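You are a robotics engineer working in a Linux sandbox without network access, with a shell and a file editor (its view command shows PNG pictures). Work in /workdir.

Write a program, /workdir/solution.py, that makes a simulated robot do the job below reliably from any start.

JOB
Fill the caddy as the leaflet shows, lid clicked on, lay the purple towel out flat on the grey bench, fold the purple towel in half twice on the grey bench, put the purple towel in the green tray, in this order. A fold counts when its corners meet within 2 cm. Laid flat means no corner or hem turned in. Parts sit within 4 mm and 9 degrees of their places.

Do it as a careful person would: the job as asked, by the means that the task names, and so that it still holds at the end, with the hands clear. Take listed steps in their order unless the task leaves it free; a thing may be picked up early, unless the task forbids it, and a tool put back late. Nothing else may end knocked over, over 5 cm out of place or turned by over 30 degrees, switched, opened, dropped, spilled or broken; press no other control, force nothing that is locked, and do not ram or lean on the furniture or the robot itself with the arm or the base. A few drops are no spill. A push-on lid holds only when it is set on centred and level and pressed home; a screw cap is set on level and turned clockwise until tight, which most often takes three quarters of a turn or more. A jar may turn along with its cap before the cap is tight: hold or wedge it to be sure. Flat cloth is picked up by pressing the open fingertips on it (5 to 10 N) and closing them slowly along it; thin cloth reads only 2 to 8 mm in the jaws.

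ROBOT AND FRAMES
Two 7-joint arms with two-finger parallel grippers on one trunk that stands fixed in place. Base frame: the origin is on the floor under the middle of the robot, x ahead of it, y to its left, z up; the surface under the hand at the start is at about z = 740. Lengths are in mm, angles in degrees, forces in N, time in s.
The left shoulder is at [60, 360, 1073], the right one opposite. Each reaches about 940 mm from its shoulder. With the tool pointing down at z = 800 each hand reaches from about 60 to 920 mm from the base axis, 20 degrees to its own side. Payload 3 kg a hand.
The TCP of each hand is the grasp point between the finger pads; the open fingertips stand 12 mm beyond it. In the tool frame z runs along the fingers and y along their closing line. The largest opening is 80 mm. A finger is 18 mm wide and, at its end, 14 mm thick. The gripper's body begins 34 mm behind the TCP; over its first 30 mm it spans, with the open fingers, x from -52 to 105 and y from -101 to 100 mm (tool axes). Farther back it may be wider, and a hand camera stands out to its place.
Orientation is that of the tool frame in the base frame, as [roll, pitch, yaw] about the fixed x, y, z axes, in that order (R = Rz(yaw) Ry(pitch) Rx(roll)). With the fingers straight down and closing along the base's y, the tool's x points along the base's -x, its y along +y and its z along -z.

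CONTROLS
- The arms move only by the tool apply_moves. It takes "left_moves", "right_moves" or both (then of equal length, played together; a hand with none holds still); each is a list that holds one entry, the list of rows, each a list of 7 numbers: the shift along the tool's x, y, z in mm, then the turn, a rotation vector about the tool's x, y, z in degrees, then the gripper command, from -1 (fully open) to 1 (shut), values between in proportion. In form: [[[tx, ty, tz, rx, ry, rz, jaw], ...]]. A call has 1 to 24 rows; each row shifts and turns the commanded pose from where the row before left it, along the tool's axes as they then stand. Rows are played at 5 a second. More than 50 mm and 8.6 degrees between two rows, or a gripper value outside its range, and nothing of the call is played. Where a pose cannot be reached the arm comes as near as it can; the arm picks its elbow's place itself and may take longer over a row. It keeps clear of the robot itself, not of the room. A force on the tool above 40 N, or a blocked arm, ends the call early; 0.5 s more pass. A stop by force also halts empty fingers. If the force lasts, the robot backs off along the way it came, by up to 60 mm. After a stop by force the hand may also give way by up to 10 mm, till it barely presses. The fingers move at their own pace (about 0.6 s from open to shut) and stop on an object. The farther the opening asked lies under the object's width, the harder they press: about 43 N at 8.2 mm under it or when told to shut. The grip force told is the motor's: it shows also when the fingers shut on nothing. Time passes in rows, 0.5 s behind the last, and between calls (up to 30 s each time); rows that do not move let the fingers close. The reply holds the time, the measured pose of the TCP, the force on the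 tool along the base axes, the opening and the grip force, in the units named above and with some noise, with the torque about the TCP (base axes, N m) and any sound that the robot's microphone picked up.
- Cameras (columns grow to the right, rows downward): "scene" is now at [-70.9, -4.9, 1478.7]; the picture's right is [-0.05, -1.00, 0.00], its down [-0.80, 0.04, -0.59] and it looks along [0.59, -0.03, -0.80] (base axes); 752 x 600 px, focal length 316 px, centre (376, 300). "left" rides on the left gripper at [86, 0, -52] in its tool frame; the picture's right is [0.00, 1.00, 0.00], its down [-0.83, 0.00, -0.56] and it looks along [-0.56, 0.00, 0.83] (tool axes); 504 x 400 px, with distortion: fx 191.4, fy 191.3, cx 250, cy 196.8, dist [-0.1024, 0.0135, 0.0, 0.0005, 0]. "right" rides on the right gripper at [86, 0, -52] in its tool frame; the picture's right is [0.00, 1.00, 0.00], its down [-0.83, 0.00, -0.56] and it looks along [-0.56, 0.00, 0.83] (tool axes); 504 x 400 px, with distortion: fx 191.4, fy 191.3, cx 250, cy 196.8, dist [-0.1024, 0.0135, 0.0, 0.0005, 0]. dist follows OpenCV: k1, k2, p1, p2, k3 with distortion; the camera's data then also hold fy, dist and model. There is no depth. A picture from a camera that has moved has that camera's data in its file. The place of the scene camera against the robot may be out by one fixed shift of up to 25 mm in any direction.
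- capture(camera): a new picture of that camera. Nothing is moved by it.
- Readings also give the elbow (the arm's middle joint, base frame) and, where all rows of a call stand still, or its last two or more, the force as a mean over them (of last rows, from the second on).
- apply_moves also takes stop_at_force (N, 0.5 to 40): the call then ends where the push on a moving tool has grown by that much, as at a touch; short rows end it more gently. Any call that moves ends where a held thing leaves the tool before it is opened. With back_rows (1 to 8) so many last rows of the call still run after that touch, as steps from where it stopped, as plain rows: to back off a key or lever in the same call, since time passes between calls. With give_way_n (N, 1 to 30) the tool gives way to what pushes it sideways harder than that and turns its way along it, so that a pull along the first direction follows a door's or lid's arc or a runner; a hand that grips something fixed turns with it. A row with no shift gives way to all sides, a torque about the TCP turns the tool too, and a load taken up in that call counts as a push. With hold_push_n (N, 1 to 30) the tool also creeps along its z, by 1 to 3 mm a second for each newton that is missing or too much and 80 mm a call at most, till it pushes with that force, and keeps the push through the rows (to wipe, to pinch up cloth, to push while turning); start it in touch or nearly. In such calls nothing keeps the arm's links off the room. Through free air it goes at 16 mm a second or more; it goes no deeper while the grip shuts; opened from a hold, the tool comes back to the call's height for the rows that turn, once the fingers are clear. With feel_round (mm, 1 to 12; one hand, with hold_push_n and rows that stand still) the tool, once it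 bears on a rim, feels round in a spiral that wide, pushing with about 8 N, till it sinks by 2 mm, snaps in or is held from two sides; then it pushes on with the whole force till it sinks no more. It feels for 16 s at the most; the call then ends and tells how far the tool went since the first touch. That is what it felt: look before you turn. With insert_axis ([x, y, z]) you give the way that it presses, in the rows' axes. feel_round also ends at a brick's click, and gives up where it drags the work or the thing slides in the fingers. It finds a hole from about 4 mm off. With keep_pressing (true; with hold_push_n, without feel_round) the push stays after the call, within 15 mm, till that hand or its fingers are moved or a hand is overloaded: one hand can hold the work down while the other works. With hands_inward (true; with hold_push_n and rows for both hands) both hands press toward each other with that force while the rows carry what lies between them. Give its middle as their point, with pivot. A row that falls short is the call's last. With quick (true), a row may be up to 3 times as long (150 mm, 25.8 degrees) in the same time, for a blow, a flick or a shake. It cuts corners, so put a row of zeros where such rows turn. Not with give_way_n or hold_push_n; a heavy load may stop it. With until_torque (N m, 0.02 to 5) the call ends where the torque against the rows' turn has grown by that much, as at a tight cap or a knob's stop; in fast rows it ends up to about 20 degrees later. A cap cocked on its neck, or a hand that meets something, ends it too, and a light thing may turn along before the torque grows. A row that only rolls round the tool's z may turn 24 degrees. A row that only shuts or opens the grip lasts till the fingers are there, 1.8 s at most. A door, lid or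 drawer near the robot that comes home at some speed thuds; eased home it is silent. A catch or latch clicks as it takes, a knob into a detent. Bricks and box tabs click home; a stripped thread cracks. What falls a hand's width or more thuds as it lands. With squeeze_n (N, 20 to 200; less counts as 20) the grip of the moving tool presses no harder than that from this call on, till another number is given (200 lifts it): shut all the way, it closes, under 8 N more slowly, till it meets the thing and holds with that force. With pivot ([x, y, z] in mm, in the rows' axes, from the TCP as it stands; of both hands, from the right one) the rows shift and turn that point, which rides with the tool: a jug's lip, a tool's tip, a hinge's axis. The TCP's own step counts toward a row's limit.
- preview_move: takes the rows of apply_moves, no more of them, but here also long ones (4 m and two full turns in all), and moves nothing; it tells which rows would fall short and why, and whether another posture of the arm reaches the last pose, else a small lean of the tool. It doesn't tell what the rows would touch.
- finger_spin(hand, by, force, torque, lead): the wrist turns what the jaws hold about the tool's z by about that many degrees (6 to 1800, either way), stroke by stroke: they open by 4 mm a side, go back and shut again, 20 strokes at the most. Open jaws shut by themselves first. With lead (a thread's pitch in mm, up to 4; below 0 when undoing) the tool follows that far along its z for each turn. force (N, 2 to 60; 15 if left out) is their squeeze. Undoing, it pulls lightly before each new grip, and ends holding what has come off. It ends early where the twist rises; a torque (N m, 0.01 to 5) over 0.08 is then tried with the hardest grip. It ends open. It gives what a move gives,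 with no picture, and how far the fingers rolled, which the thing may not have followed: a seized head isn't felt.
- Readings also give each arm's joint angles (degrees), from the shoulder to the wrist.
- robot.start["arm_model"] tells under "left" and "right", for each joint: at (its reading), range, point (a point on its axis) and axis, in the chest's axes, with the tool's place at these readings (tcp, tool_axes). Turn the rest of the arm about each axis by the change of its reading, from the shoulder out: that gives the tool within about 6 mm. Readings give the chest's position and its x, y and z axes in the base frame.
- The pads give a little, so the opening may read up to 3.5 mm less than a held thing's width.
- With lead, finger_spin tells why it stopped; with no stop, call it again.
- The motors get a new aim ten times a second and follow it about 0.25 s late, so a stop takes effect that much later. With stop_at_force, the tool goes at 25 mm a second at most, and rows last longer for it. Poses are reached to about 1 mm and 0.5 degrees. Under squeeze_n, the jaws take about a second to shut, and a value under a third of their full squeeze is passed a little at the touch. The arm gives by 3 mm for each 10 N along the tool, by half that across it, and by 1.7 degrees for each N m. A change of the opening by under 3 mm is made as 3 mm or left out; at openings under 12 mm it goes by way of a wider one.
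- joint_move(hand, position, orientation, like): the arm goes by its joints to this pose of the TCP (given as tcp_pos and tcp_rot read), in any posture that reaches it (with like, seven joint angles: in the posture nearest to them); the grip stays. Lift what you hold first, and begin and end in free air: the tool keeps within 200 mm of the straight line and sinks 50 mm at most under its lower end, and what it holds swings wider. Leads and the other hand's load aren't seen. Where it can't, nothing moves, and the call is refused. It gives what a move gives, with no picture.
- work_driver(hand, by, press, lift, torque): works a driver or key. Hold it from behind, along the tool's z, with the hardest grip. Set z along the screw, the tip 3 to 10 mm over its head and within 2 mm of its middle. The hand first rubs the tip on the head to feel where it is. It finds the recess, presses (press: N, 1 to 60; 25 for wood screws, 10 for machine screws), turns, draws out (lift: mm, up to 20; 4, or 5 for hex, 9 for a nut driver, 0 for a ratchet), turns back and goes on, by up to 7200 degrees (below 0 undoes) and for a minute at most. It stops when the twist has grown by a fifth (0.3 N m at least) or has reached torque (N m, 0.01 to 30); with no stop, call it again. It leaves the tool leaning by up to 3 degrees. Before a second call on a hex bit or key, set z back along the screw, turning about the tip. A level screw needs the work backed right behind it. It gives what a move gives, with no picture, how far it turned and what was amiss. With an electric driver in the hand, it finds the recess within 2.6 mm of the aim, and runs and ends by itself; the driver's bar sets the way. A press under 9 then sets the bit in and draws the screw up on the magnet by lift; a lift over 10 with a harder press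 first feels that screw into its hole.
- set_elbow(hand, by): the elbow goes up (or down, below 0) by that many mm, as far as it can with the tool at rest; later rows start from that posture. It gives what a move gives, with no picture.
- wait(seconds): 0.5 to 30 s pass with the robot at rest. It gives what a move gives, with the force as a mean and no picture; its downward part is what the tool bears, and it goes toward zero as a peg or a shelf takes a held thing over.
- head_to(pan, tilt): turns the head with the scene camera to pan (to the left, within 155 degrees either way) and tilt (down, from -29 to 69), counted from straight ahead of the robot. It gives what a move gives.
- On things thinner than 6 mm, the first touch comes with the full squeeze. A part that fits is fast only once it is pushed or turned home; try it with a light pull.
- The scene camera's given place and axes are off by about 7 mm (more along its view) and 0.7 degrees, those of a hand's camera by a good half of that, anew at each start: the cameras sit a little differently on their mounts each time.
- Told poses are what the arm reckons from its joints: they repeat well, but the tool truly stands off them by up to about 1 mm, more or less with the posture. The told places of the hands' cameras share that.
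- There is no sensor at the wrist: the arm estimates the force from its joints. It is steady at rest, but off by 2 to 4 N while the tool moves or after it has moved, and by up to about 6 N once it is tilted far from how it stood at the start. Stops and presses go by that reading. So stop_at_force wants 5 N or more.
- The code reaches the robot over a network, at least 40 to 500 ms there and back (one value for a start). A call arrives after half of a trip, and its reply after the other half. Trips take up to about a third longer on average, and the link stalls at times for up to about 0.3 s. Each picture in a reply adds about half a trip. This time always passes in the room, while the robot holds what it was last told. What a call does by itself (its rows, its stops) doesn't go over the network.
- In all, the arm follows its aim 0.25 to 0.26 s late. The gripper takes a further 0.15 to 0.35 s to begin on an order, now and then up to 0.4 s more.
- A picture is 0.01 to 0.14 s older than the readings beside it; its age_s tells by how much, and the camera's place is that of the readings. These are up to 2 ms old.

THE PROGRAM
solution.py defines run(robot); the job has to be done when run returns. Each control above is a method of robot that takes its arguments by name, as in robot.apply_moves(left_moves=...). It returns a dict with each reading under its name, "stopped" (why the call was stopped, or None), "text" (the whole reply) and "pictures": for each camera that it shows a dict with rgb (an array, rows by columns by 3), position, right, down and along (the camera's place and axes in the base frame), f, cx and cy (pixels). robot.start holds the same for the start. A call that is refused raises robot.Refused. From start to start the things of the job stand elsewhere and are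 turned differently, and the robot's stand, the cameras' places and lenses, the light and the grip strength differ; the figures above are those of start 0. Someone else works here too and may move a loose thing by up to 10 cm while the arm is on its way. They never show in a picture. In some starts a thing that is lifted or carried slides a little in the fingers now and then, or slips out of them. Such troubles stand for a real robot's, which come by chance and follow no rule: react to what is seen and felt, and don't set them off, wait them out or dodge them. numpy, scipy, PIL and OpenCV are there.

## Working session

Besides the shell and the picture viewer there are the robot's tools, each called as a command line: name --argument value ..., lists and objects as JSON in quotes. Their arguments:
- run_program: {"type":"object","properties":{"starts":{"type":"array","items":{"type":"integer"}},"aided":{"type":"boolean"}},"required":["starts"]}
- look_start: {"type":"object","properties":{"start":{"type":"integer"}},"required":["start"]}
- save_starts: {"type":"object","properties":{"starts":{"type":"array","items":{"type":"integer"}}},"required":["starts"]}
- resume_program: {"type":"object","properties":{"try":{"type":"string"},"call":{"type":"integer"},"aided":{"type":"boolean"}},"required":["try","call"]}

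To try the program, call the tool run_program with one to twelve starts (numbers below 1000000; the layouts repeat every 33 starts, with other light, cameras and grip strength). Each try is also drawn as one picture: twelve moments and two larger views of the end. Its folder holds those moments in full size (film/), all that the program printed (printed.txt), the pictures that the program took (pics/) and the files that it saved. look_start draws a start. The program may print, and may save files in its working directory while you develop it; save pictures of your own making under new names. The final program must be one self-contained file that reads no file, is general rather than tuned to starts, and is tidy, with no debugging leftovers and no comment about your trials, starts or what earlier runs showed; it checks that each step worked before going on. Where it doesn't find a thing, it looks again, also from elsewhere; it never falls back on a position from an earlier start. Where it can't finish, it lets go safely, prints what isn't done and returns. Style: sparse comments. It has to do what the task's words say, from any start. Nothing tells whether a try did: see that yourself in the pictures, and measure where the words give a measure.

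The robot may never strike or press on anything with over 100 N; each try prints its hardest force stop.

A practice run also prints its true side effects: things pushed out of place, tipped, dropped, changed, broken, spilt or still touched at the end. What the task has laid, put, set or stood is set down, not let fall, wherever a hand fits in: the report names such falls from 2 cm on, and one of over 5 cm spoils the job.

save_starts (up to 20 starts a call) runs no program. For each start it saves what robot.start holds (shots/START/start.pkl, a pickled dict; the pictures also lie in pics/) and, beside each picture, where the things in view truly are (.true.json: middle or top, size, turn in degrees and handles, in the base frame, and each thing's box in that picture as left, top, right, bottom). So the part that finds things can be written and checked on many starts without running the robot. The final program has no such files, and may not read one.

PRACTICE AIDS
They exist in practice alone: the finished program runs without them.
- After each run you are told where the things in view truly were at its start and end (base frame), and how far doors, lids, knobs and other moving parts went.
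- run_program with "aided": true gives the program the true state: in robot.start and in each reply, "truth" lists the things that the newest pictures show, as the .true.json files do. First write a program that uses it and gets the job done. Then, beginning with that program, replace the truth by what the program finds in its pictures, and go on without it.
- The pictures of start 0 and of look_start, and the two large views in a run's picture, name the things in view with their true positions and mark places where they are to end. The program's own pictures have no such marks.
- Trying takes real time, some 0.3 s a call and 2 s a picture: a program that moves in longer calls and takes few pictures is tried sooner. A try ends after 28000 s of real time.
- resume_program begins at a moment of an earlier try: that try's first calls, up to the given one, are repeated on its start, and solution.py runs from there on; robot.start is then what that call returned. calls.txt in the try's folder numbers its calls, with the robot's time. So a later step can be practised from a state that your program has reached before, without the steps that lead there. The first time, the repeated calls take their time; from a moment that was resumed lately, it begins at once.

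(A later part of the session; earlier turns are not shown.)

```bash
cd /workdir; cat src/70_towel.py src/80_job.py
```

```text
# ---------------------------------------------------------------- the towel

LENGTH, WIDTH = 335.0, 278.0
PURPLE, GREEN = (268, 22, 0.17), (140, 32, 0.11)
FROM_HEM, FROM_SIDE = 19.5, 22.0


class Slip(Exception):
    """The cloth is not in the fingers."""


class Patch:
    """The outline of something flat, anticlockwise and in steps of 2 mm, with the smallest box round it."""

    def __init__(self, edge):
        edge = ndimage.gaussian_filter1d(edge, 1.0, axis=0, mode="wrap")
        edge = edge if cv2.contourArea(edge.astype(np.float32), True) > 0 else edge[::-1]
        edge = np.vstack([edge, edge[:1]])
        run = vec(0, np.cumsum(np.linalg.norm(np.diff(edge, axis=0), axis=1)))
        self.edge = np.stack([np.interp(np.arange(0, run[-1], 2), run, axis) for axis in edge.T], 1)
        self.frame(wrap(cv2.minAreaRect(self.edge.astype(np.float32))[2], 90))

    def frame(self, yaw):
        self.yaw, self.axes = yaw, yawed(yaw)[:2, :2]
        local = self.edge @ self.axes
        self.low, self.high = np.percentile(local, 2, axis=0), np.percentile(local, 98, axis=0)
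        self.size, self.centre = self.high - self.low, self.axes @ (self.low + self.high) / 2
        return self

    def side(self, outward, offset=0.0):
        """Where the outline is met on going outward from the middle, or from a point that is offset from it."""
        start = self.centre + offset
        along = (self.edge - start) @ outward
        near = (np.abs((self.edge - start) @ across(outward)) < 30) & (along > 0)
        return start + outward * (np.median(along[near]) if near.any() else along.max())

    def bluntness(self):
        """How far the outline stays away from the corners of its box."""
        local = self.edge @ self.axes
        return max(np.linalg.norm(local - corner, axis=1).min() for corner in itertools.product(*zip(self.low, self.high)))

    def corners(self):
        """For each square corner: how far along the outline it lies, its point, and the heading that halves it."""
        ahead, behind = (np.roll(self.edge, k, 0) - self.edge for k in (-16, 16))
        angles = np.degrees(np.arctan2(behind[:, 1], behind[:, 0]) - np.arctan2(ahead[:, 1], ahead[:, 0])) % 360
        found = []
        for i in np.flatnonzero((angles == ndimage.minimum_filter1d(angles, 31, mode="wrap")) & (np.abs(angles - 90) < 35)):
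            arms = [self.edge.take(i + sense * np.arange(4, 22), 0, mode="wrap") for sense in (1, -1)]
            ways = [unit(arm[-6:].mean(0) - arm[:6].mean(0)) for arm in arms]
            if abs(ways[0] @ ways[1]) < 0.6:
                normals = np.array([across(way) for way in ways])
                point = np.linalg.solve(normals, [arm.mean(0) @ normal for arm, normal in zip(arms, normals)])
                if norm(point - self.edge[i]) < 10:
                    found.append((2.0 * i, point, heading(ways[0] + ways[1])))
        return found

    def near_corners(self):
        """The left and the right corner of a short hem that lies open towards the robot, or None."""
        pairs = []
        for (start, left, left_inward), (end, right, right_inward) in itertools.permutations(self.corners(), 2):
            excess, askew = (end - start) % (2 * len(self.edge)) - WIDTH, wrap(heading(left - right) - 90)
            if abs(excess) < 30 and norm(left - right) > 180 and abs(askew) < 60:
                pairs.append((abs(excess) + abs(askew) / 3, (left, left_inward), (right, right_inward)))
        return min(pairs, key=lambda pair: pair[0])[1:] if pairs else None


def leaning(pose, way, lean):
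    """The pose with the hand's body tipped towards a way, so that the fingers point back."""
    return Pose(pose.p, turn(vec(lean * across(way), 0)) @ pose.R)


class Folding:
    """Spreads the towel beside the board, folds it twice and draws it into the tray."""

    V = dict(e1=-8.5, lean1=40, t2=35, lean2=12, z2=56, on2=0, aside2=-4, t3=31)

    def __init__(self, rig, room):
        self.rig, self.room, self.hands = rig, room, (rig.left, rig.right)
        board = room.floors["board"].hull
        self.near, self.board_edge = board[:, 0].min() + 5, board[:, 1].max()
        self.middle = self.board_edge + 18 + WIDTH / 2
        self.towel = self.tray = None
        self.steady = False

    def choose_lane(self):
        """Between the board and the tray, and not too near the right shoulder."""
        spare = self.see_tray().edge[:, 1].min() - self.board_edge - WIDTH
        wish = max(30, self.rig.right.chain.shoulder[1] + 150 - self.board_edge)
        self.middle = self.board_edge + max(8, min(wish, spare - 36)) + WIDTH / 2

    # -------- looking

    def observe(self, hand, colour, centre, height, level):
        """The outline of the largest thing of a colour, looking again until the whole of it shows."""
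        self.room.park(self.hands[hand is self.rig.left])
        for step in ((0, 0), (0, 0), (0, 120), (100, -60), (0, 0)):
            eye = vec(centre + step, BENCH + height)
            view = self.room.look_from(hand, [eye_at(eye, down(yaw, 20)) for yaw in (0, -25 * hand.chain.side)])
            for blob in blobs(view.coloured(*colour), 1500)[:1]:
                patch = Patch(view.on_level(outline(blob), BENCH + level))
                around = patch.centre + 1.06 * (patch.edge - patch.centre)
                if view.shows(np.c_[around, np.full(len(around), BENCH + level)]).all():
                    return patch
                centre = patch.centre
            height = min(height + 60, 440)
        return None

    def see_towel(self, centre, height=340, level=5, hand=None):
        before, self.towel = self.towel, self.observe(hand or self.rig.right, PURPLE, centre, height, level)
        if self.towel is None:
            raise Trouble("the towel is not to be seen")
        self.steady = before is not None and norm(before.centre - self.towel.centre) + norm(before.size - self.towel.size) < 5
        return self.towel

    def see_tray(self):
        centre = self.tray.centre if self.tray else vec(self.near + 165, self.middle + 330)
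        for height in (330, 420):
            tray = self.observe(self.rig.left, GREEN, centre, height, 17)
            if tray and np.abs(np.sort(tray.size) - [210, 250]).max() < 18:
                self.tray = tray
                return tray
        raise Trouble("the tray is not to be seen")

    def unmoved(self, hand):
        """Whether the towel's edge still runs past this hand where it was seen."""
        view, edge = hand.look(), self.towel.edge
        normals = np.array([unit(across(step)) for step in np.roll(edge, -4, 0) - np.roll(edge, 4, 0)])
        close = np.linalg.norm(edge - view.tool.p[:2], axis=1) < 85
        shares = []
        for inset in (10, -14):
            points = np.c_[edge + inset * normals, np.full(len(edge), BENCH + 6)][close]
            points = points[view.shows(points)]
            shares.append(view.sample(view.coloured(*PURPLE), view.pixels(points)[None]).mean() if len(points) else 0.5)
        return shares[0] > 0.8 and shares[1] < 0.35

    # -------- holding

    @staticmethod
    def above(hand, pose, height):
        """A pose that much higher, and far enough from the shoulder for the elbow's range."""
        away = pose.p[:2] - hand.chain.shoulder[:2]
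        return pose.shifted(vec(unit(away) * max(0, 340 - norm(away)), height))

    def pinch(self, strokes, opening, least):
        """Presses the open fingers on the cloth, closes them slowly while each hand goes through its stroke, and lifts a little."""
        for hand in self.hands:
            if hand not in strokes:
                self.room.park(hand)
        for hand, (first, last) in reversed(strokes.items()):
            hand.jaws(opening)
            self.room.travel(hand, self.above(hand, first, 80), [first.shifted(20 * UP), first, last])
        if not (self.steady or all(self.unmoved(hand) for hand in strokes)):
            raise Slip
        self.rig.move({hand: [first.shifted(20 * UP), first] for hand, (first, _) in strokes.items()}, mm=25)
        shares = vec(np.zeros(4), np.linspace(0, 1, int(opening / 3.3))[1:], 1, 1)
        ways = {hand: [(first.nudged(share * first.offset_to(last)).shifted(0.1 * (i % 2) * first.R[:, 0]), opening * (1 - share))
                       for i, share in enumerate(shares)] for hand, (first, last) in strokes.items()}
        if self.rig.move(ways, hold_push_n=7.5)["stopped"]:
            self.rig.move({hand: [(hand.aim, 0)] * 3 for hand in strokes})
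        self.carry({hand: [hand.aim.at_height(BENCH + 48)] for hand in strokes}, 15, least)

    @staticmethod
    def scoop(edge, inward, depth, opening, leans, level, gap):
        """A stroke in which one finger pins the cloth that far in, while the other sweeps its edge up against it."""
        upright = Pose(vec(edge + depth * inward, BENCH + level), down(wrap(heading(across(inward)), 180)))
        side = np.sign(upright.R[:2, 1] @ inward)
        return [leaning(upright, inward, -lean) * Pose([0, -side * width / 2, -TIP]) for lean, width in zip(leans, (opening, gap))]

    def carry(self, ways, mm, least=1.3):
        if self.rig.move(ways, mm=mm)["stopped"] or any(hand.gap < least for hand in ways):
            raise Slip

    def let_go(self, hands, opening):
        self.rig.move({hand: [(hand.aim, opening)] * 3 + [self.above(hand, hand.aim, 70)] for hand in hands}, mm=25)

    def abreast(self, stations):
        """Ways for both hands along the towel's sides; a station is an x, a height and a lean towards the far side."""
        return {hand: [leaning(Pose([x, self.middle + hand.chain.side * (WIDTH / 2 - FROM_SIDE + 2), BENCH + z], down(-90 * hand.chain.side)), toward(0), lean)
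                       for x, z, lean in stations] for hand in self.hands}

    def trail(self, hand):
        """Lays the towel down by the one corner that is held, so that its hems come into view."""
        side = hand.chain.side
        way = [(330, -30, 1160), (300, -15, 1110), (35, 115, BENCH + 22)]
        hand.move(*[Pose([self.near + x, self.middle + side * y, z], down(-60 * side)) for x, y, z in way], mm=25)
        self.let_go([hand], 45)

    def recover(self):
        """Sets down whatever the fingers still hold."""
        holding = [hand for hand in self.hands if hand.opening == 0 and hand.gap > 1.3]
        for hand in self.hands:
            if hand not in holding:
                hand.move((self.above(hand, hand.aim, 40), 45))
                self.room.park(hand)
        if len(holding) == 1 and holding[0].aim.p[2] > BENCH + 130:
            self.trail(holding[0])
        elif holding:
            self.rig.move({hand: [hand.aim.at_height(BENCH + 30)] for hand in holding}, mm=20)
            self.let_go(holding, 45)

    def attempt(self, step, *things):
        try:
            step(*things)
            return True
        except Slip:
            self.recover()
            return False

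    # -------- the steps

    def lies_flat(self, towel):
        return np.abs(towel.size - [LENGTH + 2, WIDTH + 1]).max() < 10 and towel.bluntness() < 18 and area(towel.edge) > 0.95 * LENGTH * WIDTH

    def spread(self, towel):
        """Hangs the towel by its near corners and drapes it on the bench from the far side."""
        corners = towel.near_corners()
        if corners is None:
            return self.shake_out(towel)
        strokes = {}
        for hand, (point, inward) in zip(self.hands, corners):
            ahead = inward + 45 * hand.chain.side
            along = ahead - 90 * hand.chain.side
            strokes[hand] = [Pose(vec(point + FROM_HEM * toward(ahead) + FROM_SIDE * toward(along), BENCH + 19), down(along))] * 2
        self.pinch(strokes, 40, 3.0)
        x = self.near + 42
        self.carry(self.abreast([(x + 130, 355, 0), (x + 322, 355, 0)]), 32)
        self.carry(self.abreast([(x + 305, 310, 0), (x + 250, 287, 0), (x, 45, 20)]), 20)
        self.rig.move({hand: [(hand.aim, 60)] * 3 for hand in self.hands})
        self.rig.move(self.abreast([(x - 7, 32, 15), (x - 52, 25, 15)]), mm=15)
        self.rig.move({hand: [self.above(hand, hand.aim, 70)] for hand in self.hands}, mm=25)

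    def shake_out(self, towel):
        """Where no hem lies open: draws the towel out by one corner, or by its nearest point."""
        tip = towel.edge[towel.edge[:, 0].argmin()]
        _, point, inward = min(towel.corners(), key=lambda corner: corner[1][0], default=(0, tip, heading(towel.centre - tip)))
        hand = self.hands[int(point[1] < towel.centre[1])]
        self.pinch({hand: [Pose(vec(point + 30 * toward(inward), BENCH + 19), down(wrap(inward + 90, 180)))] * 2}, 40, 3.0)
        self.trail(hand)

    def fold_across(self, towel):
        """Lifts the towel by the middle of its sides and lays the two hanging halves down on each other."""
        ahead, strokes = towel.axes[:, 0], {}
        for hand in self.hands:
            outward = hand.chain.side * towel.axes[:, 1]
            hems = [towel.side(sense * ahead, 95 * outward) for sense in (1, -1)]
            # The near half comes to lie on top, where it has the shorter way.
            on = (np.mean(hems, axis=0) - towel.centre) @ ahead + self.V["e1"]
            point = towel.side(outward) - FROM_SIDE * outward + on * ahead
            strokes[hand] = [Pose(vec(point, BENCH + 19), down(heading(-outward)))] * 2
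        self.pinch(strokes, 45, 3.0)
        x = self.near + 30
        self.carry(self.abreast([(self.near + LENGTH / 2, 190, 0), (x, 190, 15)]), 20)
        self.carry(self.abreast([(x + 15, 168, 15), (x + 60, 140, 15), (x + 175, 48, self.V["lean1"])]), 15)
        self.rig.move({hand: [(hand.aim, 25)] * 3 for hand in self.hands})
        self.rig.move(self.abreast([(x + 205, 75, self.V["lean1"]), (x + 190, 150, 15)]), mm=15)

    def fold_along(self, towel):
        """Carries the left end of the strip over to the right one."""
        hand, way, V = self.rig.right, -towel.axes[:, 1], self.V
        end = towel.side(-way) - 4 * towel.axes[:, 0]
        self.pinch({hand: self.scoop(end, way, V["t2"], V["t2"] + 8, (6, 12), 12, 5)}, V["t2"] + 8, 3.9)
        stop, lean = 255 + V["on2"], V["lean2"]
        stations = [(70, 90, 0), (WIDTH / 2, 110, 0.4 * lean), (stop - 25, 90, 0.8 * lean), (stop, V["z2"], lean)]
        self.carry({hand: [leaning(Pose(vec(end + on * way + V["aside2"] * on / stop * towel.axes[:, 0], BENCH + z), down(towel.yaw)), way, lean) for on, z, lean in stations]}, 20)
        hand.move(*[(hand.aim, 35)] * 3, hand.aim.shifted(vec(25 * way, 20)), hand.aim.shifted(vec(25 * way, 80)), mm=15)

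    def draw_in(self, towel, tray):
        """Takes the pack by its second fold and draws it over the tray's rim."""
        hand, way, inward = self.rig.left, towel.axes[:, 1], tray.axes[:, 1]
        self.pinch({hand: self.scoop(towel.side(way), -way, self.V["t3"], 45, (10, 25), 22, 10)}, 45, 6.5)
        rim = tray.size[1] / 2
        stations = [(-rim, 60)] * bool((tray.centre - hand.aim.p[:2]) @ inward > rim) + [(0, 60), (48, 42)]
        self.carry({hand: [hand.aim.at_height(BENCH + 60)] + [Pose(vec(tray.centre + on * inward, BENCH + z), down(tray.yaw)) for on, z in stations]}, 18)
        self.let_go([hand], 40)

    def run(self):
        self.choose_lane()
        lane, half = vec(self.near + LENGTH / 2, self.middle), vec(self.near + 125, self.middle)
        towel = self.see_towel(lane)
        for _ in range(5):
            if not self.lies_flat(towel):
                self.attempt(self.spread, towel)
                towel = self.see_towel(lane)
            elif self.attempt(self.fold_across, towel):
                towel = self.see_towel(half, 260, 8)
                if np.abs(towel.size - [LENGTH / 2, WIDTH]).max() < 35:
                    break
            else:
                towel = self.see_towel(lane)
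        else:
            raise Trouble("the towel could not be laid flat and folded")
        for _ in range(4):
            self.attempt(self.fold_along, towel)
            towel = self.see_towel(towel.centre - [0, 60], 260, 12)
            if towel.size[1] < WIDTH - 30:
                break
        for _ in range(3):
            self.attempt(self.draw_in, towel, self.see_tray())
            towel = self.see_towel(self.tray.centre, 300, 14, self.rig.left)
            if np.all(np.abs((towel.edge - self.tray.centre) @ self.tray.axes) < self.tray.size / 2):
                return
        raise Trouble("the towel does not lie in the tray")


# ---------------------------------------------------------------- the job

def stand_clear(rig, room):
    """Sets down what a hand may still hold, and takes both hands away."""
    for hand in (rig.left, rig.right):
        try:
            if hand.opening == 0 and hand.gap > 1.3:
                hand.move(hand.aim.at_height(BENCH + 25), mm=5, stop_at_force=6)
                hand.move(*[(hand.aim, min(80, hand.gap + 20))] * 3, hand.aim.shifted(60 * UP))
            room.park(hand)
        except (Trouble, rig.robot.Refused):
            hand.move(hand.aim.at_height(max(hand.aim.p[2], BENCH + 200)))


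def run(robot):
    rig = Rig(robot)
    room = Room(rig)
    undone = []
    for name, stage in (("filling the caddy", Filling), ("folding the towel and putting it away", Folding)):
        stand_clear(rig, room)
        try:
            stage(rig, room).run()
        except (Trouble, robot.Refused) as trouble:
            undone.append(f"{name}: {trouble}")
    stand_clear(rig, room)
    say("Not done: " + "; ".join(undone) if undone else "Done.")
```

```bash
cd /workdir; cat src/10_core.py src/20_rig.py src/30_view.py
```

```text
"""Fills the manicure caddy, then spreads, folds and puts away the purple towel. Lengths in mm, angles in degrees."""
import functools
import itertools

import cv2
import numpy as np
from scipy import ndimage
from scipy.spatial import ConvexHull
from scipy.spatial.transform import Rotation

BENCH = 740.0
UP = np.array([0.0, 0.0, 1.0])
TIP = 12.0


class Trouble(Exception):
    """A step cannot be finished."""


def say(*words):
    print(*words, flush=True)


# ---------------------------------------------------------------- geometry

def vec(*parts):
    return np.concatenate(parts, axis=None).astype(float)


def norm(v):
    return float(np.linalg.norm(v))


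def unit(v):
    v = np.asarray(v, float)
    return v / max(norm(v), 1e-9)


def across(v):
    return np.array([-v[1], v[0]])


def heading(v):
    return float(np.degrees(np.arctan2(v[1], v[0])))


def toward(angle):
    return np.array([np.cos(np.radians(angle)), np.sin(np.radians(angle))])


def wrap(angle, period=360.0):
    return (angle + period / 2) % period - period / 2


def turn(rotvec):
    return cv2.Rodrigues(np.radians(np.asarray(rotvec, float)))[0]


def turn_of(R):
    sine = np.array([R[2, 1] - R[1, 2], R[0, 2] - R[2, 0], R[1, 0] - R[0, 1]]) / 2
    cosine = (np.trace(R) - 1) / 2
    if cosine < -0.9:
        return Rotation.from_matrix(R).as_rotvec(degrees=True)
    return np.degrees(np.arctan2(norm(sine), cosine)) * unit(sine)


def yawed(angle):
    return turn([0, 0, angle])


def down(yaw, pitch=0.0, roll=0.0):
    """Tool pointing down with its camera looking towards yaw; pitch lifts the camera's side."""
    return yawed(yaw) @ np.diag([-1.0, 1.0, -1.0]) @ turn([0, pitch, 0]) @ turn([roll, 0, 0])


class Pose:
    def __init__(self, p, R=None):
        self.p = np.array(p, float)
        self.R = np.eye(3) if R is None else np.array(R, float)

    def __mul__(self, other):
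        return Pose(self.p + self.R @ other.p, self.R @ other.R)

    def __call__(self, points):
        return np.asarray(points, float) @ self.R.T + self.p

    def inv(self):
        return Pose(-self.R.T @ self.p, self.R.T)

    def shifted(self, by):
        return Pose(self.p + by, self.R)

    def at_height(self, z):
        return Pose(vec(self.p[:2], z), self.R)

    def nudged(self, step):
        return Pose(self.p + step[:3], turn(step[3:]) @ self.R)

    def offset_to(self, other):
        return vec(other.p - self.p, turn_of(other.R @ self.R.T))

    def steps_to(self, other, n):
        whole = self.offset_to(other)
        return [self.nudged(whole * (i + 1) / n) for i in range(n)]

    def count_to(self, other, mm, degrees):
        whole = self.offset_to(other)
        return int(max(1, np.ceil(norm(whole[:3]) / mm), np.ceil(norm(whole[3:]) / degrees)))

    @property
    def tilt(self):
        return float(np.degrees(np.arccos(np.clip(self.R[2, 2], -1, 1))))


def ring(radius, z, count=32):
    angles = np.arange(count) * 2 * np.pi / count
    return np.c_[radius * np.cos(angles), radius * np.sin(angles), np.full(count, z)]


def lathe(*profile):
    return np.vstack([ring(radius, z) for z, radius in profile])


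def cuboid(half_x, half_y, *levels):
    return np.array([[x, y, z] for z in levels for x, y in ((half_x, half_y), (-half_x, half_y), (-half_x, -half_y), (half_x, -half_y))], float)


def lattice(*spans, step=7.0):
    axes = [np.linspace(low, high, int(np.ceil(abs(high - low) / step)) + 1) for low, high in spans]
    return np.stack(np.meshgrid(*axes), -1).reshape(-1, len(spans))


def hull_order(points):
    return cv2.convexHull(np.ascontiguousarray(points[:, :2], np.float32), returnPoints=False)[:, 0]


# ---------------------------------------------------------------- arms

class Chain:
    """Kinematics of one arm, for choosing postures and foreseeing where its elbow goes."""

    def __init__(self, model, chest):
        self.zero = np.array(model["at"], float)
        self.limits = np.array(model["range"], float)
        self.points = np.array(model["point"], float) + chest
        self.axes = np.array([unit(a) for a in model["axis"]])
        self.tool = Pose(np.array(model["tcp"]) + chest, Rotation.from_matrix(np.array(model["tool_axes"]).T).as_matrix())
        self.shoulder = self.points[0]
        self.side = np.sign(self.shoulder[1])

    def forward(self, q):
        R, t = np.eye(3), np.zeros(3)
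        points, axes = np.empty((7, 3)), np.empty((7, 3))
        for i in range(7):
            points[i], axes[i] = R @ self.points[i] + t, R @ self.axes[i]
            step = turn(axes[i] * (q[i] - self.zero[i]))
            R, t = step @ R, step @ (t - points[i]) + points[i]
        return Pose(t, R) * self.tool, points, axes

    def converge(self, q, goal, inward=None, rounds=2):
        """Smallest joint change to a pose; with inward, the elbow also stands that far in from the arm's plane."""
        q = np.array(q, float)
        side = vec(-self.side * across(unit(goal.p[:2] - self.shoulder[:2])), 0)
        for _ in range(rounds):
            tool, points, axes = self.forward(q)
            error = tool.offset_to(goal)
            jacobian = np.vstack([np.radians(np.cross(axes, tool.p - points).T), axes.T])
            if inward is not None:
                row = np.radians(np.cross(axes, points[3] - points) @ side) * (np.arange(7) < 3)
                jacobian = np.vstack([jacobian, row])
                error = vec(error, inward - (points[3] - self.shoulder) @ side)
            if norm(error) < 0.05:
                break
            step = jacobian.T @ np.linalg.solve(jacobian @ jacobian.T + 1e-3 * np.eye(len(error)), error)
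            q += step * min(1.0, 25 / np.abs(step).max())
        return q, norm(error)

    def posture(self, goal, inward):
        reach = goal.p[:2] - self.shoulder[:2]
        bearing = heading(reach)
        facing = heading(np.cross(goal.R[:, 1], UP))
        lean = np.clip((norm(reach) - 450) / 5, -30, 50)
        swing = np.degrees(np.arcsin(min(inward / 330, 1)))
        sense = np.sign(self.axes[0, 2])
        roll = (-self.side * -1 * (facing - bearing) + 209) % 360 - 209
        first = np.degrees(np.arctan2(swing, lean)) if swing else 0.0
        seeds = [[sense * bearing, lean, 0, 130, 0, 45, roll]]
        if swing:
            fold = wrap(first, 180)
            seeds.insert(0, [sense * bearing + fold, np.hypot(lean, swing) * (1 if abs(first) <= 90 else -1), -fold, 130, 0, 45, roll])
        found = []
        for seed in seeds:
            q, error = self.converge(seed, goal, inward, 14)
            q[6] = (q[6] + 225) % 360 - 225
            if error < 0.5 and self.slack(q) > 0:
                found.append(q)
        return max(found, key=self.slack) if found else None

    def slack(self, q):
        return float(np.minimum(q - self.limits[:, 0], self.limits[:, 1] - q).min())

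    def follow(self, q, poses):
        """The postures passed through on straight moves to these poses; None where that fails."""
        here, passed = self.forward(q)[0], [np.array(q, float)]
        for pose in poses:
            for step in here.steps_to(pose, here.count_to(pose, 40, 15)):
                q, error = self.converge(q, step, rounds=3)
                if error > 3:
                    return None
                passed.append(q)
            here = pose
        return passed

    def outermost(self, q):
        """The least y that the arm's links take up."""
        _, points, axes = self.forward(q)
        elbow = points[3, 1] - 75 * abs(axes[3, 1]) - 60
        wrist = points[4, 1] - 70 * abs(axes[5, 1]) - 55
        return min(elbow, wrist, points[6, 1] - 60)


class Hand:
    def __init__(self, rig, name):
        self.rig, self.name = rig, name
        self.chain = rig.chains[name]
        self.aim = self.pose
        self.opening = 80.0 if self.gap > 78 else self.gap if self.grip < 5 else 0.0
        self.mount = np.zeros(6)
        self.load = np.empty((0, 3))

    def reading(self, key):
        return np.array(self.rig.state[f"{self.name}_{key}"], float)

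    @property
    def pose(self):
        return Pose(self.reading("tcp_pos"), Rotation.from_euler("xyz", self.reading("tcp_rot"), degrees=True).as_matrix())

    @property
    def yaw(self):
        return heading(np.cross(self.aim.R[:, 1], UP))

    @property
    def gap(self):
        return float(self.reading("finger_gap"))

    @property
    def grip(self):
        return float(self.reading("grasp_force"))

    @property
    def force(self):
        return self.reading("wrist_force")

    @property
    def joints(self):
        return self.reading("joint angles")

    def move(self, *stations, **options):
        return self.rig.move({self: stations}, **options)

    def jaws(self, *openings, **options):
        return self.rig.move({self: [(self.aim, opening) for opening in openings]}, **options)

    def settle(self, goal, within=0.6):
        """Works off what friction in the joints leaves of a move."""
        for _ in range(4):
            error = self.pose.offset_to(goal)
            if norm(error[:2]) < within and abs(error[2]) < 2 * within and norm(error[3:]) < within:
                break
            self.move(self.aim.nudged(0.6 * error))

    def look(self):
        return View(self.rig.call("capture", camera=self.name)["pictures"][self.name], self, self.pose, self.gap)

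    def swing(self, goal, like):
        rotation = Rotation.from_matrix(goal.R).as_euler("xyz", degrees=True)
        try:
            reply = self.rig.call("joint_move", hand=self.name, position=goal.p.tolist(), orientation=rotation.tolist(), like=like.tolist())
        except self.rig.robot.Refused:
            return None
        self.aim = self.pose if reply["stopped"] else goal
        return reply


class Rig:
    def __init__(self, robot):
        self.robot, self.state = robot, robot.start
        chest = np.array(self.state["chest position"], float)
        self.chains = {name: Chain(self.state["arm_model"][name], chest) for name in ("left", "right")}
        self.left, self.right = Hand(self, "left"), Hand(self, "right")

    def call(self, control, **arguments):
        reply = getattr(self.robot, control)(**arguments)
        if "left_tcp_pos" in reply:
            self.state = reply
        return reply

    def move(self, ways, mm=45.0, degrees=8.0, **options):
        """Leads hands through stations in step; a station is a pose, or a pose and an opening."""
        plans = {hand: [(hand.aim, hand.opening)] for hand in ways}
        for stations in zip(*ways.values()):
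            goals = [s if isinstance(s, tuple) else (s, plans[hand][-1][1]) for hand, s in zip(ways, stations)]
            count = max(plans[hand][-1][0].count_to(goal[0], mm, degrees) for hand, goal in zip(ways, goals))
            for plan, (pose, opening) in zip(plans.values(), goals):
                plan += zip(plan[-1][0].steps_to(pose, count), np.linspace(plan[-1][1], opening, count + 1)[1:])
        heard = ""
        for first in range(0, len(plan) - 1, 24):
            rows = {}
            for hand, plan in plans.items():
                part = plan[first:first + 25]
                steps = [(before.inv() * after, opening) for (before, _), (after, opening) in zip(part, part[1:])]
                rows[f"{hand.name}_moves"] = [[vec(s.p, turn_of(s.R), np.clip(1 - opening / 40, -1, 1)).round(4).tolist() for s, opening in steps]]
                hand.aim, hand.opening = part[-1]
            reply = self.call("apply_moves", **rows, **options)
            heard += reply["text"]
            for hand in ways:
                if reply["stopped"]:
                    hand.aim = hand.pose
                elif "hold_push_n" in options:
                    hand.aim = Pose(hand.pose([0, 0, 0.3 * options["hold_push_n"]]), hand.aim.R)
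            if reply["stopped"]:
                break
        return dict(reply, text=heard)


# ---------------------------------------------------------------- pictures

# Hue and saturation, or a range of saturations.
COLOURS = {"wood": (36, 0.47), "cream": (22, 0.14), "white": (45, 0.05), "leaf": (122, 0.19), "mint": (142, 0.28), "amber": (38, 0.66),
           "pink": (338, 0.18), "maroon": (5, 0.28), "red": (347, 0.60), "blue": (216, 0.28, 0.65)}
PALE = ("cream", "white")


class Piece:
    """A convex piece of a thing, or a flat mark on it."""

    def __init__(self, points, colour=None):
        self.points, self.colour = points, colour
        self.solid = np.ptp(points[:, 2]) > 0.5
        if self.solid:
            self.faces = np.unique(ConvexHull(points).equations.round(3), axis=0)

    def hides(self, pose, eye, points):
        back = pose.inv()
        eye = back(eye)
        rays = back(points) - eye
        lengths = np.linalg.norm(rays, axis=1)
        slope = rays / lengths[:, None] @ self.faces[:, :3].T
        cuts = -(self.faces[:, :3] @ eye + self.faces[:, 3]) / np.where(slope == 0, 1e-9, slope)
        enter, leave = np.where(slope < 0, cuts, 0).max(1), np.where(slope >= 0, cuts, np.inf).min(1)
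        return (enter < leave) & (enter < lengths - 4)


FINGER = [Piece(cuboid(9, 7, -9, 11) + [0, 7, 0]), Piece(np.vstack([cuboid(9, 7, -6) + [0, 10, 0], cuboid(11, 10, -26, -36) + [0, 17, 0]]))]
PALM = Piece(cuboid(21, 130, -35, -70))


class View:
    """One picture of a hand camera. The hand's mount correction is applied to its told place."""

    def __init__(self, picture, hand, tool, gap):
        self.hand, self.tool = hand, tool
        self.told = Pose(picture["position"], Rotation.from_matrix(np.array([picture[k] for k in ("right", "down", "along")]).T).as_matrix())
        self.matrix = np.array([[picture["f"], 0, picture["cx"]], [0, picture.get("fy", picture["f"]), picture["cy"]], [0, 0, 1]], float)
        self.dist = np.array(picture.get("dist", np.zeros(5)), float)
        self.gripper = [(PALM, tool)] + [(piece, tool * Pose([0, side * gap / 2, 0], yawed(90 - 90 * side))) for side in (1, -1) for piece in FINGER]
        rgb = cv2.GaussianBlur(picture["rgb"].astype(np.float32), (0, 0), 0.6)
        self.rgb = rgb * self.white_balance(rgb)
        self.hue, self.sat, self.val = cv2.split(cv2.cvtColor(cv2.GaussianBlur(self.rgb, (0, 0), 0.7) / 255, cv2.COLOR_RGB2HSV))
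        self.maps = {}

    @staticmethod
    def white_balance(rgb):
        """Takes the commonest near-neutral tint for grey."""
        samples = rgb[:260:4, ::4].reshape(-1, 3) + 1
        tints = np.log(samples) - np.log(samples).mean(1, keepdims=True)
        grey = np.zeros(3)
        for spread in (0.25, 0.12, 0.07):
            weights = np.exp(-((tints - grey) ** 2).sum(1) / spread ** 2) * (samples.mean(1) > 25) + 1e-9
            grey = weights @ tints / weights.sum()
        return np.exp(-grey).astype(np.float32)

    def likeness(self, colour):
        if colour not in self.maps:
            hue, *depths = COLOURS[colour]
            angle, sat = np.radians(self.hue - hue), np.clip(self.sat, depths[0], depths[-1])
            depth, tint = self.sat * np.cos(angle) - sat, self.sat * np.sin(angle)
            self.maps[colour] = 1 / (1 + ((depth / (0.05 + 0.27 * sat)) ** 2 + (tint / (0.045 + 0.12 * sat)) ** 2) ** 2)
        return self.maps[colour]

    def camera(self, mount=None):
        mount = self.hand.mount if mount is None else mount
        return self.told * Pose(mount[:3], turn(mount[3:]))

    def rays(self, points, mount=None):
        local = self.camera(mount).inv()(points)
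        return np.clip(local[..., :2] / np.maximum(local[..., 2:], 1), -2.5, 2.5)

    def pixels(self, points, mount=None):
        x, y = np.moveaxis(self.rays(points, mount), -1, 0)
        k1, k2, p1, p2, k3 = self.dist
        r = x * x + y * y
        gain = 1 + r * (k1 + r * (k2 + r * k3))
        x, y = x * gain + 2 * p1 * x * y + p2 * (r + 2 * x * x), y * gain + p1 * (r + 2 * y * y) + 2 * p2 * x * y
        return np.stack([x, y], -1) * self.matrix.diagonal()[:2] + self.matrix[:2, 2]

    def on_level(self, pixels, z):
        flat = cv2.undistortPointsIter(np.asarray(pixels, float).reshape(-1, 1, 2), self.matrix, self.dist, None, None, (3, 30, 1e-4))[:, 0]
        camera = self.camera()
        rays = np.c_[flat, np.ones(len(flat))] @ camera.R.T
        return (camera.p + rays * ((z - camera.p[2]) / np.minimum(rays[:, 2:], -0.05)))[:, :2]

    @staticmethod
    def sample(image, pixels):
        return cv2.remap(np.asarray(image, np.float32), np.asarray(pixels, np.float32), None, cv2.INTER_LINEAR, borderMode=cv2.BORDER_REPLICATE)

    def shows(self, points, screens=()):
        """Which points are in the picture, and not behind the gripper or the screens."""
        pixels, eye = self.pixels(points), self.camera().p
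        seen = np.all((pixels > 3) & (pixels < np.array(self.val.shape[::-1]) - 4), axis=-1)
        for piece, pose in [*self.gripper, *screens]:
            seen &= ~piece.hides(pose, eye, points)
        return seen

    def coloured(self, hue, spread, sat=0.25, val=0.08):
        return (np.abs(wrap(self.hue - hue)) < spread) & (self.sat > sat) & (self.val > val)

    def contour(self, piece, pose, screens):
        """Visible points on a piece's outline, with the outward directions in the picture."""
        corners = pose(piece.points)
        corners = corners[hull_order(self.rays(corners))]
        corners = np.vstack([corners, corners[:1]])
        run = vec(0, np.cumsum(np.linalg.norm(np.diff(self.pixels(corners), axis=0), axis=1) + 1e-6))
        count = int(np.clip(run[-1] / 3, 12, 110))
        stations = (np.arange(count) + 0.5) * run[-1] / count
        points, ahead = (np.stack([np.interp(at, run, axis) for axis in corners.T], 1) for at in (stations, stations + 0.2))
        tangent = self.pixels(ahead) - self.pixels(points)
        normals = tangent[:, ::-1] * [1, -1] / (np.linalg.norm(tangent, axis=1, keepdims=True) + 1e-9)
        margin = 1.2 * normals @ self.camera().R[:, :2].T
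        screens = [screen for screen in screens if screen[0] is not piece]
        seen = self.shows(np.vstack([points + margin, points - margin]), screens).reshape(2, -1).all(0)
        return points[seen], normals[seen], count

    def edges(self, piece, points, normals, reach):
        """Along each normal: how far off the likeliest edge of the piece lies, in pixels, and how well it fits."""
        span = np.ceil(np.clip(reach * self.matrix[0, 0] / norm(points.mean(0) - self.camera().p), 1.5, 14))
        steps = np.arange(-span - 2, span + 2.1, 0.5)
        lines = self.pixels(points)[:, None] + normals[:, None] * steps[:, None]
        sideways = normals[:, None, ::-1] * [1, -1]
        profile = np.log(sum(self.sample(self.rgb, lines + k * sideways) for k in (-1, 0, 1)) / 3 + 12)
        change = profile[:, :-8] - profile[:, 8:]
        merit = np.minimum(np.linalg.norm(change, axis=2) / 0.22, 1)
        if piece.colour:
            inside = self.sample(self.likeness(piece.colour), lines)
            merit *= inside[:, :-8] * (change.sum(2) > 0 if piece.colour in PALE else 1 - 0.6 * inside[:, 8:])
        profile = np.exp(profile)
        slope = np.linalg.norm(profile[:, 2:] - profile[:, :-2], axis=2)
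        before, here, after = slope[:, 2:-4], slope[:, 3:-3], slope[:, 4:-2]
        peaks = (here >= before) & (here >= after)
        ranks = peaks * merit * np.sqrt(here) * np.exp(-(steps[4:-4] / span) ** 2)
        best = np.arange(len(points)), ranks.argmax(1)
        shift = 0.25 * (before - after)[best] / np.minimum((before + after - 2 * here)[best], -1e-6)
        return steps[4:-4][best[1]] + np.clip(shift, -0.5, 0.5), merit[best] * peaks[best]


def blobs(mask, least):
    labels, count = ndimage.label(mask)
    sizes = np.bincount(labels.ravel(), minlength=count + 1)
    return [labels == i for i in np.argsort(-sizes) if i and sizes[i] >= least]


def outline(mask):
    contours = cv2.findContours(mask.astype(np.uint8), cv2.RETR_EXTERNAL, cv2.CHAIN_APPROX_NONE)[0]
    return max(contours, key=len)[:, 0].astype(float)


def area(polygon):
    return float(cv2.contourArea(np.asarray(polygon, np.float32)))


def fit(pieces, pose, views, spread, screens=(), anchor=None, reaches=(6, 3, 1.5, 1), calibrate=False):
    """Draws a thing's outlines onto the edges in the views. Returns its pose and the share of the outline that was found.

    spread is how far it may move along and about the anchor's axes; calibrate corrects the camera's mount too."""
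    anchor = anchor or Pose(pose.p)
    hand, local = views[0].hand, anchor.inv() * pose
    spread = vec(spread, [4, 4, 4, 0.4, 0.4, 0.4] if calibrate else [])
    x, score = vec(np.zeros(6), hand.mount if calibrate else []), 0.0

    def placed(x):
        return anchor * Pose(x[:3], turn(x[3:6])) * local

    for reach in reaches:
        pose, seen, merits, whole = placed(x), [], [], 0
        hiding = [*screens, *((piece, pose) for piece in pieces if piece.solid)]
        for view in views:
            found = []
            for piece in pieces:
                points, normals, count = view.contour(piece, pose, hiding)
                whole += count
                if len(points):
                    offsets, merit = view.edges(piece, points, normals, reach)
                    found.append(np.c_[pose.inv()(points), normals, view.pixels(points) + normals * offsets[:, None]])
                    merits.append(merit)
            if found:
                seen.append((view, np.vstack(found)))
        if not seen:
            return pose, 0.0

        def misses(x):
            return np.hstack([((view.pixels(placed(x)(found[:, :3]), x[6:] if calibrate else None) - found[:, 5:]) * found[:, 3:5]).sum(1)
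                              for view, found in seen])

        merit, miss = np.hstack(merits), misses(x)
        slopes = np.stack([(misses(x + 0.01 * e) - miss) / 0.01 for e in np.eye(len(x))], 1)
        step = np.zeros(len(x))
        for tolerance in (reach + 0.5, 0.5 * reach + 0.4, 0.3 * reach + 0.4, 0.2 * reach + 0.4):
            weighted = slopes.T * (merit / (1 + ((miss + slopes @ step) / tolerance) ** 2))
            step = -np.linalg.solve(weighted @ slopes + np.diag(spread ** -2), weighted @ miss + x / spread ** 2)
        x = x + step
        score = float((merit * (np.abs(miss + slopes @ step) < 1.5)).sum() / max(len(merit), 0.3 * whole))
        if calibrate:
            hand.mount = x[6:]
    return placed(x), score
```

```bash
cd /workdir; cat src/40_room.py src/45_search.py src/50_parts.py
```

```text
# ---------------------------------------------------------------- keeping clear

GRIPPER_BODY = np.vstack([lattice((-24, 24), (-102, 102), (-34, -34)), lattice((-31, 31), (-102, 102), (-62, -62)),
                          lattice((-54, -26), (-20, 20), (-44, -44)), lattice((70, 110), (-20, 20), (-43, -43)),
                          lattice((30, 112), (-20, 20), (-68, -68)), lattice((-54, -54), (-20, 20), (-90, -50)), ring(52, -100), ring(60, -150), ring(55, -240)])
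TAME = 40.0


@functools.lru_cache(64)
def gripper_points(opening):
    finger = np.vstack([lattice((-w, w), (0, thick), (z, z), step=5) for z, w, thick in ((TIP, 9, 14), (-8, 11, 17), (-28, 13, 26))])
    finger[:, 1] += opening / 2
    return np.vstack([finger, finger * [1, -1, 1], GRIPPER_BODY])


class Prism:
    """The space under some points."""

    def __init__(self, points):
        self.hull = points[hull_order(points), :2]
        self.top = float(points[:, 2].max())
        self.centre = self.hull.mean(0)
        self.radius = float(np.linalg.norm(self.hull - self.centre, axis=1).max())
        sides = [unit(across(a - b)) for a, b in zip(self.hull, np.roll(self.hull, -1, 0))]
        self.normals = np.array(sides + [toward(angle) for angle in range(0, 360, 45)])
        self.offsets = (self.hull @ self.normals.T).max(0)

    def aside(self, points):
        return (self.normals @ points[:, :2].T - self.offsets[:, None]).max(0)

    def near(self, points, within):
        return points[(np.abs(points[:, 0] - self.centre[0]) < self.radius + within) & (np.abs(points[:, 1] - self.centre[1]) < self.radius + within)]

    def distance(self, points, most=30.0):
        points = self.near(points[points[:, 2] < self.top + most], most)
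        return float(np.maximum(self.aside(points), points[:, 2] - self.top).min(initial=most))


class Room:
    """What is known to stand about, and ways for the hands that keep clear of it."""

    def __init__(self, rig):
        self.rig = rig
        right = rig.right
        self.wall = min(-540.0, right.pose(gripper_points(80))[:, 1].min() - 15, right.chain.outermost(right.joints) - 15)
        self.floors, self.seen = {}, {}
        self.things = {"robot": [Prism(ring(70, 1150) + vec(chain.shoulder[:2], 0)) for chain in rig.chains.values()]}

    def note(self, thing, pose):
        thing.pose = pose
        solids = [piece for piece in thing.pieces if piece.solid]
        self.seen[thing.name] = [(piece, pose) for piece in solids]
        self.things[thing.name] = [Prism(pose(piece.points)) for piece in solids]

    def forget(self, name):
        self.things.pop(name, None)
        self.seen.pop(name, None)

    def screens(self, *but):
        return [screen for name, screens in self.seen.items() if name not in but for screen in screens]

    def level(self, places):
        """The height of what a thing at these places would lie on."""
        return np.max([np.full(len(places), BENCH)] + [(floor.aside(places) < 0) * floor.top for floor in self.floors.values()], axis=0)

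    def obstacles(self, but=()):
        return [prism for name, prisms in self.things.items() if name not in but for prism in prisms]

    def clearance(self, points, but=()):
        if points[:, 2].min() < BENCH + 1 or any(floor.distance(points, 2) < 1 for floor in self.floors.values()):
            return -1.0
        return min([points[:, 1].min() - self.wall - 4] + [prism.distance(points) for prism in self.obstacles(but)])

    def headroom(self, poses, body, margin, but=()):
        """The lowest height at which the tool can pass over these poses; infinite if it would meet the wall."""
        way = poses[:1] + [step for a, b in zip(poses, poses[1:]) for step in a.steps_to(b, a.count_to(b, 12, 6))]
        points = np.vstack([pose.at_height(0)(body) for pose in way])
        if points[:, 1].min() < min(self.wall + 5, poses[0](body)[:, 1].min() - 1 if poses[1:] else np.inf):
            return np.inf
        height = BENCH + margin - points[:, 2].min()
        for prism in self.obstacles(but) + list(self.floors.values()):
            near = prism.near(points, 10)
            height = max(height, prism.top + margin - near[prism.aside(near) < 10, 2].min(initial=np.inf))
        return height

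    def twist(self, hand, postures):
        """How contorted the arm gets in these postures; infinite if it cannot take them or would touch the wall."""
        chain = hand.chain
        if postures is None or any(chain.slack(q) < 1.5 or (chain.side < 0 and chain.outermost(q) < self.wall + 8) for q in postures):
            return np.inf
        return max(max(abs(q[2]), abs(q[4]) - 55) for q in postures)

    def posture_for(self, hand, poses):
        """The least contorted posture from which these poses can be passed, and its twist."""
        best = None, np.inf
        for inward in (0, 60, 120, 220):
            q = hand.chain.posture(poses[0], inward)
            if q is not None and best[1] > abs(q[2]):
                best = min(best, (q, self.twist(hand, hand.chain.follow(q, poses[1:]))), key=lambda one: one[1])
            if best[1] < TAME:
                break
        return best

    def travel(self, hand, goal, then=(), margin=25.0, but=(), mm=45.0):
        """Goes up, over and down to a pose, in a posture from which the poses in then can be reached."""
        chain, start = hand.chain, hand.aim
        body = np.vstack([gripper_points(hand.opening), hand.load])
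        for bends in ([], [Pose(start.p, goal.R)], [Pose(goal.p, start.R)]):
            height = self.headroom([start, *bends, goal], body, margin, but)
            if height < np.inf:
                way = [pose.at_height(max(height, pose.p[2])) for pose in (start, *bends, goal)] + [goal]
                if self.twist(hand, chain.follow(hand.joints, way + list(then))) < TAME:
                    return hand.move(*way, mm=mm)
        for limit, lift in itertools.product((TAME, 180), (0, 45, 100, 160)):
            height = max(self.headroom([pose], body, margin, but) for pose in (start, goal)) + lift
            if height == np.inf:
                break
            risen, over = (pose.at_height(max(height, pose.p[2])) for pose in (start, goal))
            rise, (q, twist) = chain.follow(hand.joints, [risen]), self.posture_for(hand, [over, goal, *then])
            if rise is None or twist > limit:
                continue
            sweep = np.linspace(rise[-1], q, 30)
            if all(self.clearance(chain.forward(p)[0](body), but) > 0.7 * margin for p in sweep) and self.twist(hand, sweep) < np.inf:
                replies = [hand.move(risen, mm=mm), hand.swing(over, q)]
                if replies[1]:
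                    replies.append(hand.move(goal, mm=mm))
                    return next((reply for reply in replies if reply["stopped"]), replies[-1])
                start = hand.aim
        raise Trouble(f"the {hand.name} hand cannot reach {goal.p.round()}")

    def park(self, hand):
        self.travel(hand, Pose([430, hand.chain.side * 340, 1040], down(0)))

    def look_from(self, hand, poses):
        """Takes a picture from the first of these poses that can be reached, or from higher up."""
        body = np.vstack([gripper_points(hand.opening), hand.load])
        for pose in poses:
            height = self.headroom([pose], body, 15)
            if height < np.inf:
                try:
                    self.travel(hand, pose.at_height(max(height, pose.p[2])), margin=15)
                except Trouble:
                    continue
                return hand.look()
        raise Trouble(f"the {hand.name} hand cannot get to a place to look from")


def eye_at(point, R):
    """The tool's pose that brings its camera to this point."""
    return Pose(point - R @ [86, 0, -52], R)


# ---------------------------------------------------------------- finding things

class Thing:
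    """Its frame stands in the middle of its foot."""

    def __init__(self, name, pieces):
        self.name, self.pieces, self.pose = name, pieces, None
        self.points = np.vstack([piece.points for piece in pieces])
        self.height = float(self.points[:, 2].max())
        self.middle = vec(0, 0, self.height / 2)

    def stencils(self, rest, cell):
        """For each coloured piece: its colour, its height, and a stencil that answers to it as seen from above."""
        half = int(np.abs(rest(self.points)[:, :2]).max() / cell) + 6
        covered = np.zeros((2 * half + 1, 2 * half + 1), np.uint8)
        for piece in sorted(self.pieces, key=lambda piece: (-rest(piece.points)[:, 2].max(), piece.solid)):
            points = rest(piece.points)
            whole = cv2.fillConvexPoly(covered * 0, ((points[hull_order(points), :2] / cell + half) * 16).astype(np.int32), 1, cv2.LINE_8, 4)
            inside, around = whole & ~covered, cv2.dilate(whole, np.ones((9, 9))) - cv2.dilate(whole, np.ones((3, 3)))
            covered |= whole
            if piece.colour and inside.sum() > 0.3 * whole.sum():
                yield piece.colour, round(points[:, 2].mean() / 3) * 3, (inside / inside.sum() - 0.8 * around / around.sum()).astype(np.float32)

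    def search(self, views, room, turns, spread, cell=2.5):
        """The likeliest pose of the thing lying or standing in one of these ways, and how well it fits."""
        grid = np.stack(np.meshgrid(np.arange(250, 740, cell), np.arange(-650, 200, cell)), -1)
        floor = room.level(grid.reshape(-1, 2)).reshape(grid.shape[:2])
        maps, rests = {}, [Pose(-vec((R @ self.middle)[:2], (self.points @ R.T)[:, 2].min()), R) for R in turns]

        def evidence(colour, height):
            total, count = 0, 0
            for view in views:
                pixels = view.pixels(np.dstack([grid, floor + height]))
                within = np.all((pixels > 0) & (pixels < [view.val.shape[1], 0.82 * view.val.shape[0]]), axis=-1)
                light = np.clip(view.val / np.percentile(view.val, 80) - 0.5, 0, 1) if colour in PALE else 1
                total, count = total + within * view.sample(view.likeness(colour) * light, pixels), count + within
            return (total / np.maximum(count, 1)).astype(np.float32)

        best, which = np.full(floor.shape, -1.0), np.zeros(floor.shape, int)
        for i, rest in enumerate(rests):
            answer = 0
            for colour, height, stencil in self.stencils(rest, cell):
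                if (colour, height) not in maps:
                    maps[colour, height] = evidence(colour, height)
                answer = answer + cv2.filter2D(maps[colour, height], -1, stencil)
            best, which = np.maximum(best, answer), np.where(answer > best, i, which)
        for _, pose in room.screens(self.name, "caddy", "jar" if self.name == "lid" else ""):
            best[np.linalg.norm(grid - pose.p[:2], axis=-1) < 12] = -1
        found = []
        for _ in range(3):
            at = np.unravel_index(best.argmax(), best.shape)
            pose = rests[which[at]].shifted(vec(grid[at], floor[at]))
            found.append(fit(self.pieces, pose, views, spread, room.screens(self.name), Pose(pose(self.middle))))
            best[np.linalg.norm(grid - grid[at], axis=-1) < 18] = -1
        return max(found, key=lambda one: one[1])


# ---------------------------------------------------------------- the caddy and its parts

CADDY_HEIGHT = 28.0
ANY_WAY = tuple(range(0, 360, 15))
STANDING, LOOSE, IN_SOCKET = (6, 6, 0.3, 0.2, 0.2, 6), (6, 6, 5, 6, 6, 6), (1.5, 1.5, 0.3, 3, 3, 2)


class Part(Thing):
    """Once a part is in place its frame lies like the caddy's, but for one of its turns.

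    grip is the height that the fingertips go down to; a grasp is a yaw, a shift along the part and a width."""

    def __init__(self, name, pieces, pocket, depth, grip, grasps, turns=ANY_WAY, period=None, socket=None):
        super().__init__(name, pieces)
        self.depth, self.grip, self.grasps, self.turns, self.period, self.socket = depth, grip, grasps, turns, period, socket
        self.seat = vec(pocket, CADDY_HEIGHT - depth)
        self.pin = socket is not None

    def upright(self):
        return [yawed(angle) for angle in range(0, self.period or 1, 10)]

    def toppled(self):
        droop = 5.5 if self.name == "brush" else 0
        step = 4 if self.height > 100 else 12
        return [yawed(angle) @ turn([0, 90 - droop, 0]) for angle in range(0, 360, step)]


def all_round(width):
    return [(yaw, 0, width) for yaw in ANY_WAY]


def make_caddy():
    def pocket(x, y, *half):
        return Piece((cuboid(*half, CADDY_HEIGHT) if half[1:] else ring(half[0], CADDY_HEIGHT)) + [x, y, 0])

    return Thing("caddy", [Piece(cuboid(50, 105, 0, CADDY_HEIGHT), "wood"), pocket(-20, 72, 22), pocket(-20, 12, 13.5, 13.5), pocket(-20, -60, 13, 36),
                           pocket(28, 78, 3, 10.5), pocket(28, 30, 4), pocket(28, -16, 5.5), pocket(28, -72, 13)])


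def make_parts():
    """In the leaflet's order."""
    jar = [Piece(lathe((1, 19.5), (3, 20), (27, 20)), "white"), Piece(lathe((27, 18.6), (34.5, 18.6)), "white"), Piece(ring(16.2, 35), "cream")]
    lid = [Piece(lathe((0, 21), (11, 21), (12.3, 20.3)), "leaf"), Piece(ring(16, 12.5), "white")]
    bottle = [Piece(cuboid(12.5, 12.5, 1, 35.5), "amber"), Piece(lathe((40, 8), (66, 7.5)), "white")]
    stick = [Piece(lathe((0, 1.2), (8, 2.5), (105, 2.5), (110, 1)), "wood")]
    file = [Piece(np.vstack([cuboid(2, 9, 0, 106), cuboid(1.5, 5.5, 110.5)]), "red")]
    brush = [Piece(lathe((1, 10.8), (42, 11)), "maroon"), Piece(lathe((42, 11), (63, 17), (73, 15.4)), "pink")]
    pen = [Piece(lathe((0, 2.8), (35, 4), (85, 3.9)), "blue"), Piece(lathe((85, 3.3), (100, 1.3))), Piece(lathe((100, 0.7), (111, 0.7)))]
    block_grasps = [(yaw, shift, 24) for yaw in (90, 270) for shift in (0, -18, 18)] + [(0, 0, 70), (180, 0, 70)]
    return [
        Part("jar", jar, (-20, 72), 12, 15, all_round(40)),
        Part("lid", lid, (-20, 72), -17, 2, all_round(42)),
        Part("block", [Piece(cuboid(11.8, 34.8, 0.3, 24), "mint")], (-20, -60), 12, 15.5, block_grasps, (0, 180), 180),
        Part("bottle", bottle, (-20, 12), 12, 46, all_round(15), (0,), 90),
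        Part("stick", stick, (28, 30), 24, 72, all_round(5), socket=0),
        Part("file", file, (28, 78), 24, 72, [(0, 0, 18), (180, 0, 18)], (0, 180), 180, socket=38),
        Part("brush", brush, (28, -72), 12, 54, all_round(33)),
        Part("pen", pen, (28, -16), 24, 70, all_round(8), socket=-39),
    ]


class Grasp:
    def __init__(self, part, yaw, shift, width, pitch, higher):
        sag = TIP * abs(np.cos(np.radians(pitch))) + 9 * abs(np.sin(np.radians(pitch)))
        self.tool = Pose([0, shift, part.grip + higher + sag], down(yaw, pitch))
        self.width, self.opening = width, min(80.0, width + 11)
        self.cost = 0.15 * abs(pitch) + 0.1 * abs(shift) + 0.2 * higher + 18 * (width > 60)
        self.shut = width - (9 if width > 60 else 6) if part.name == "block" else 0.0

    def holds(self, hand):
        if self.shut:
            return hand.grip > 2.5
        return max(2.0, self.width - 5) < hand.gap < self.width + 2
```

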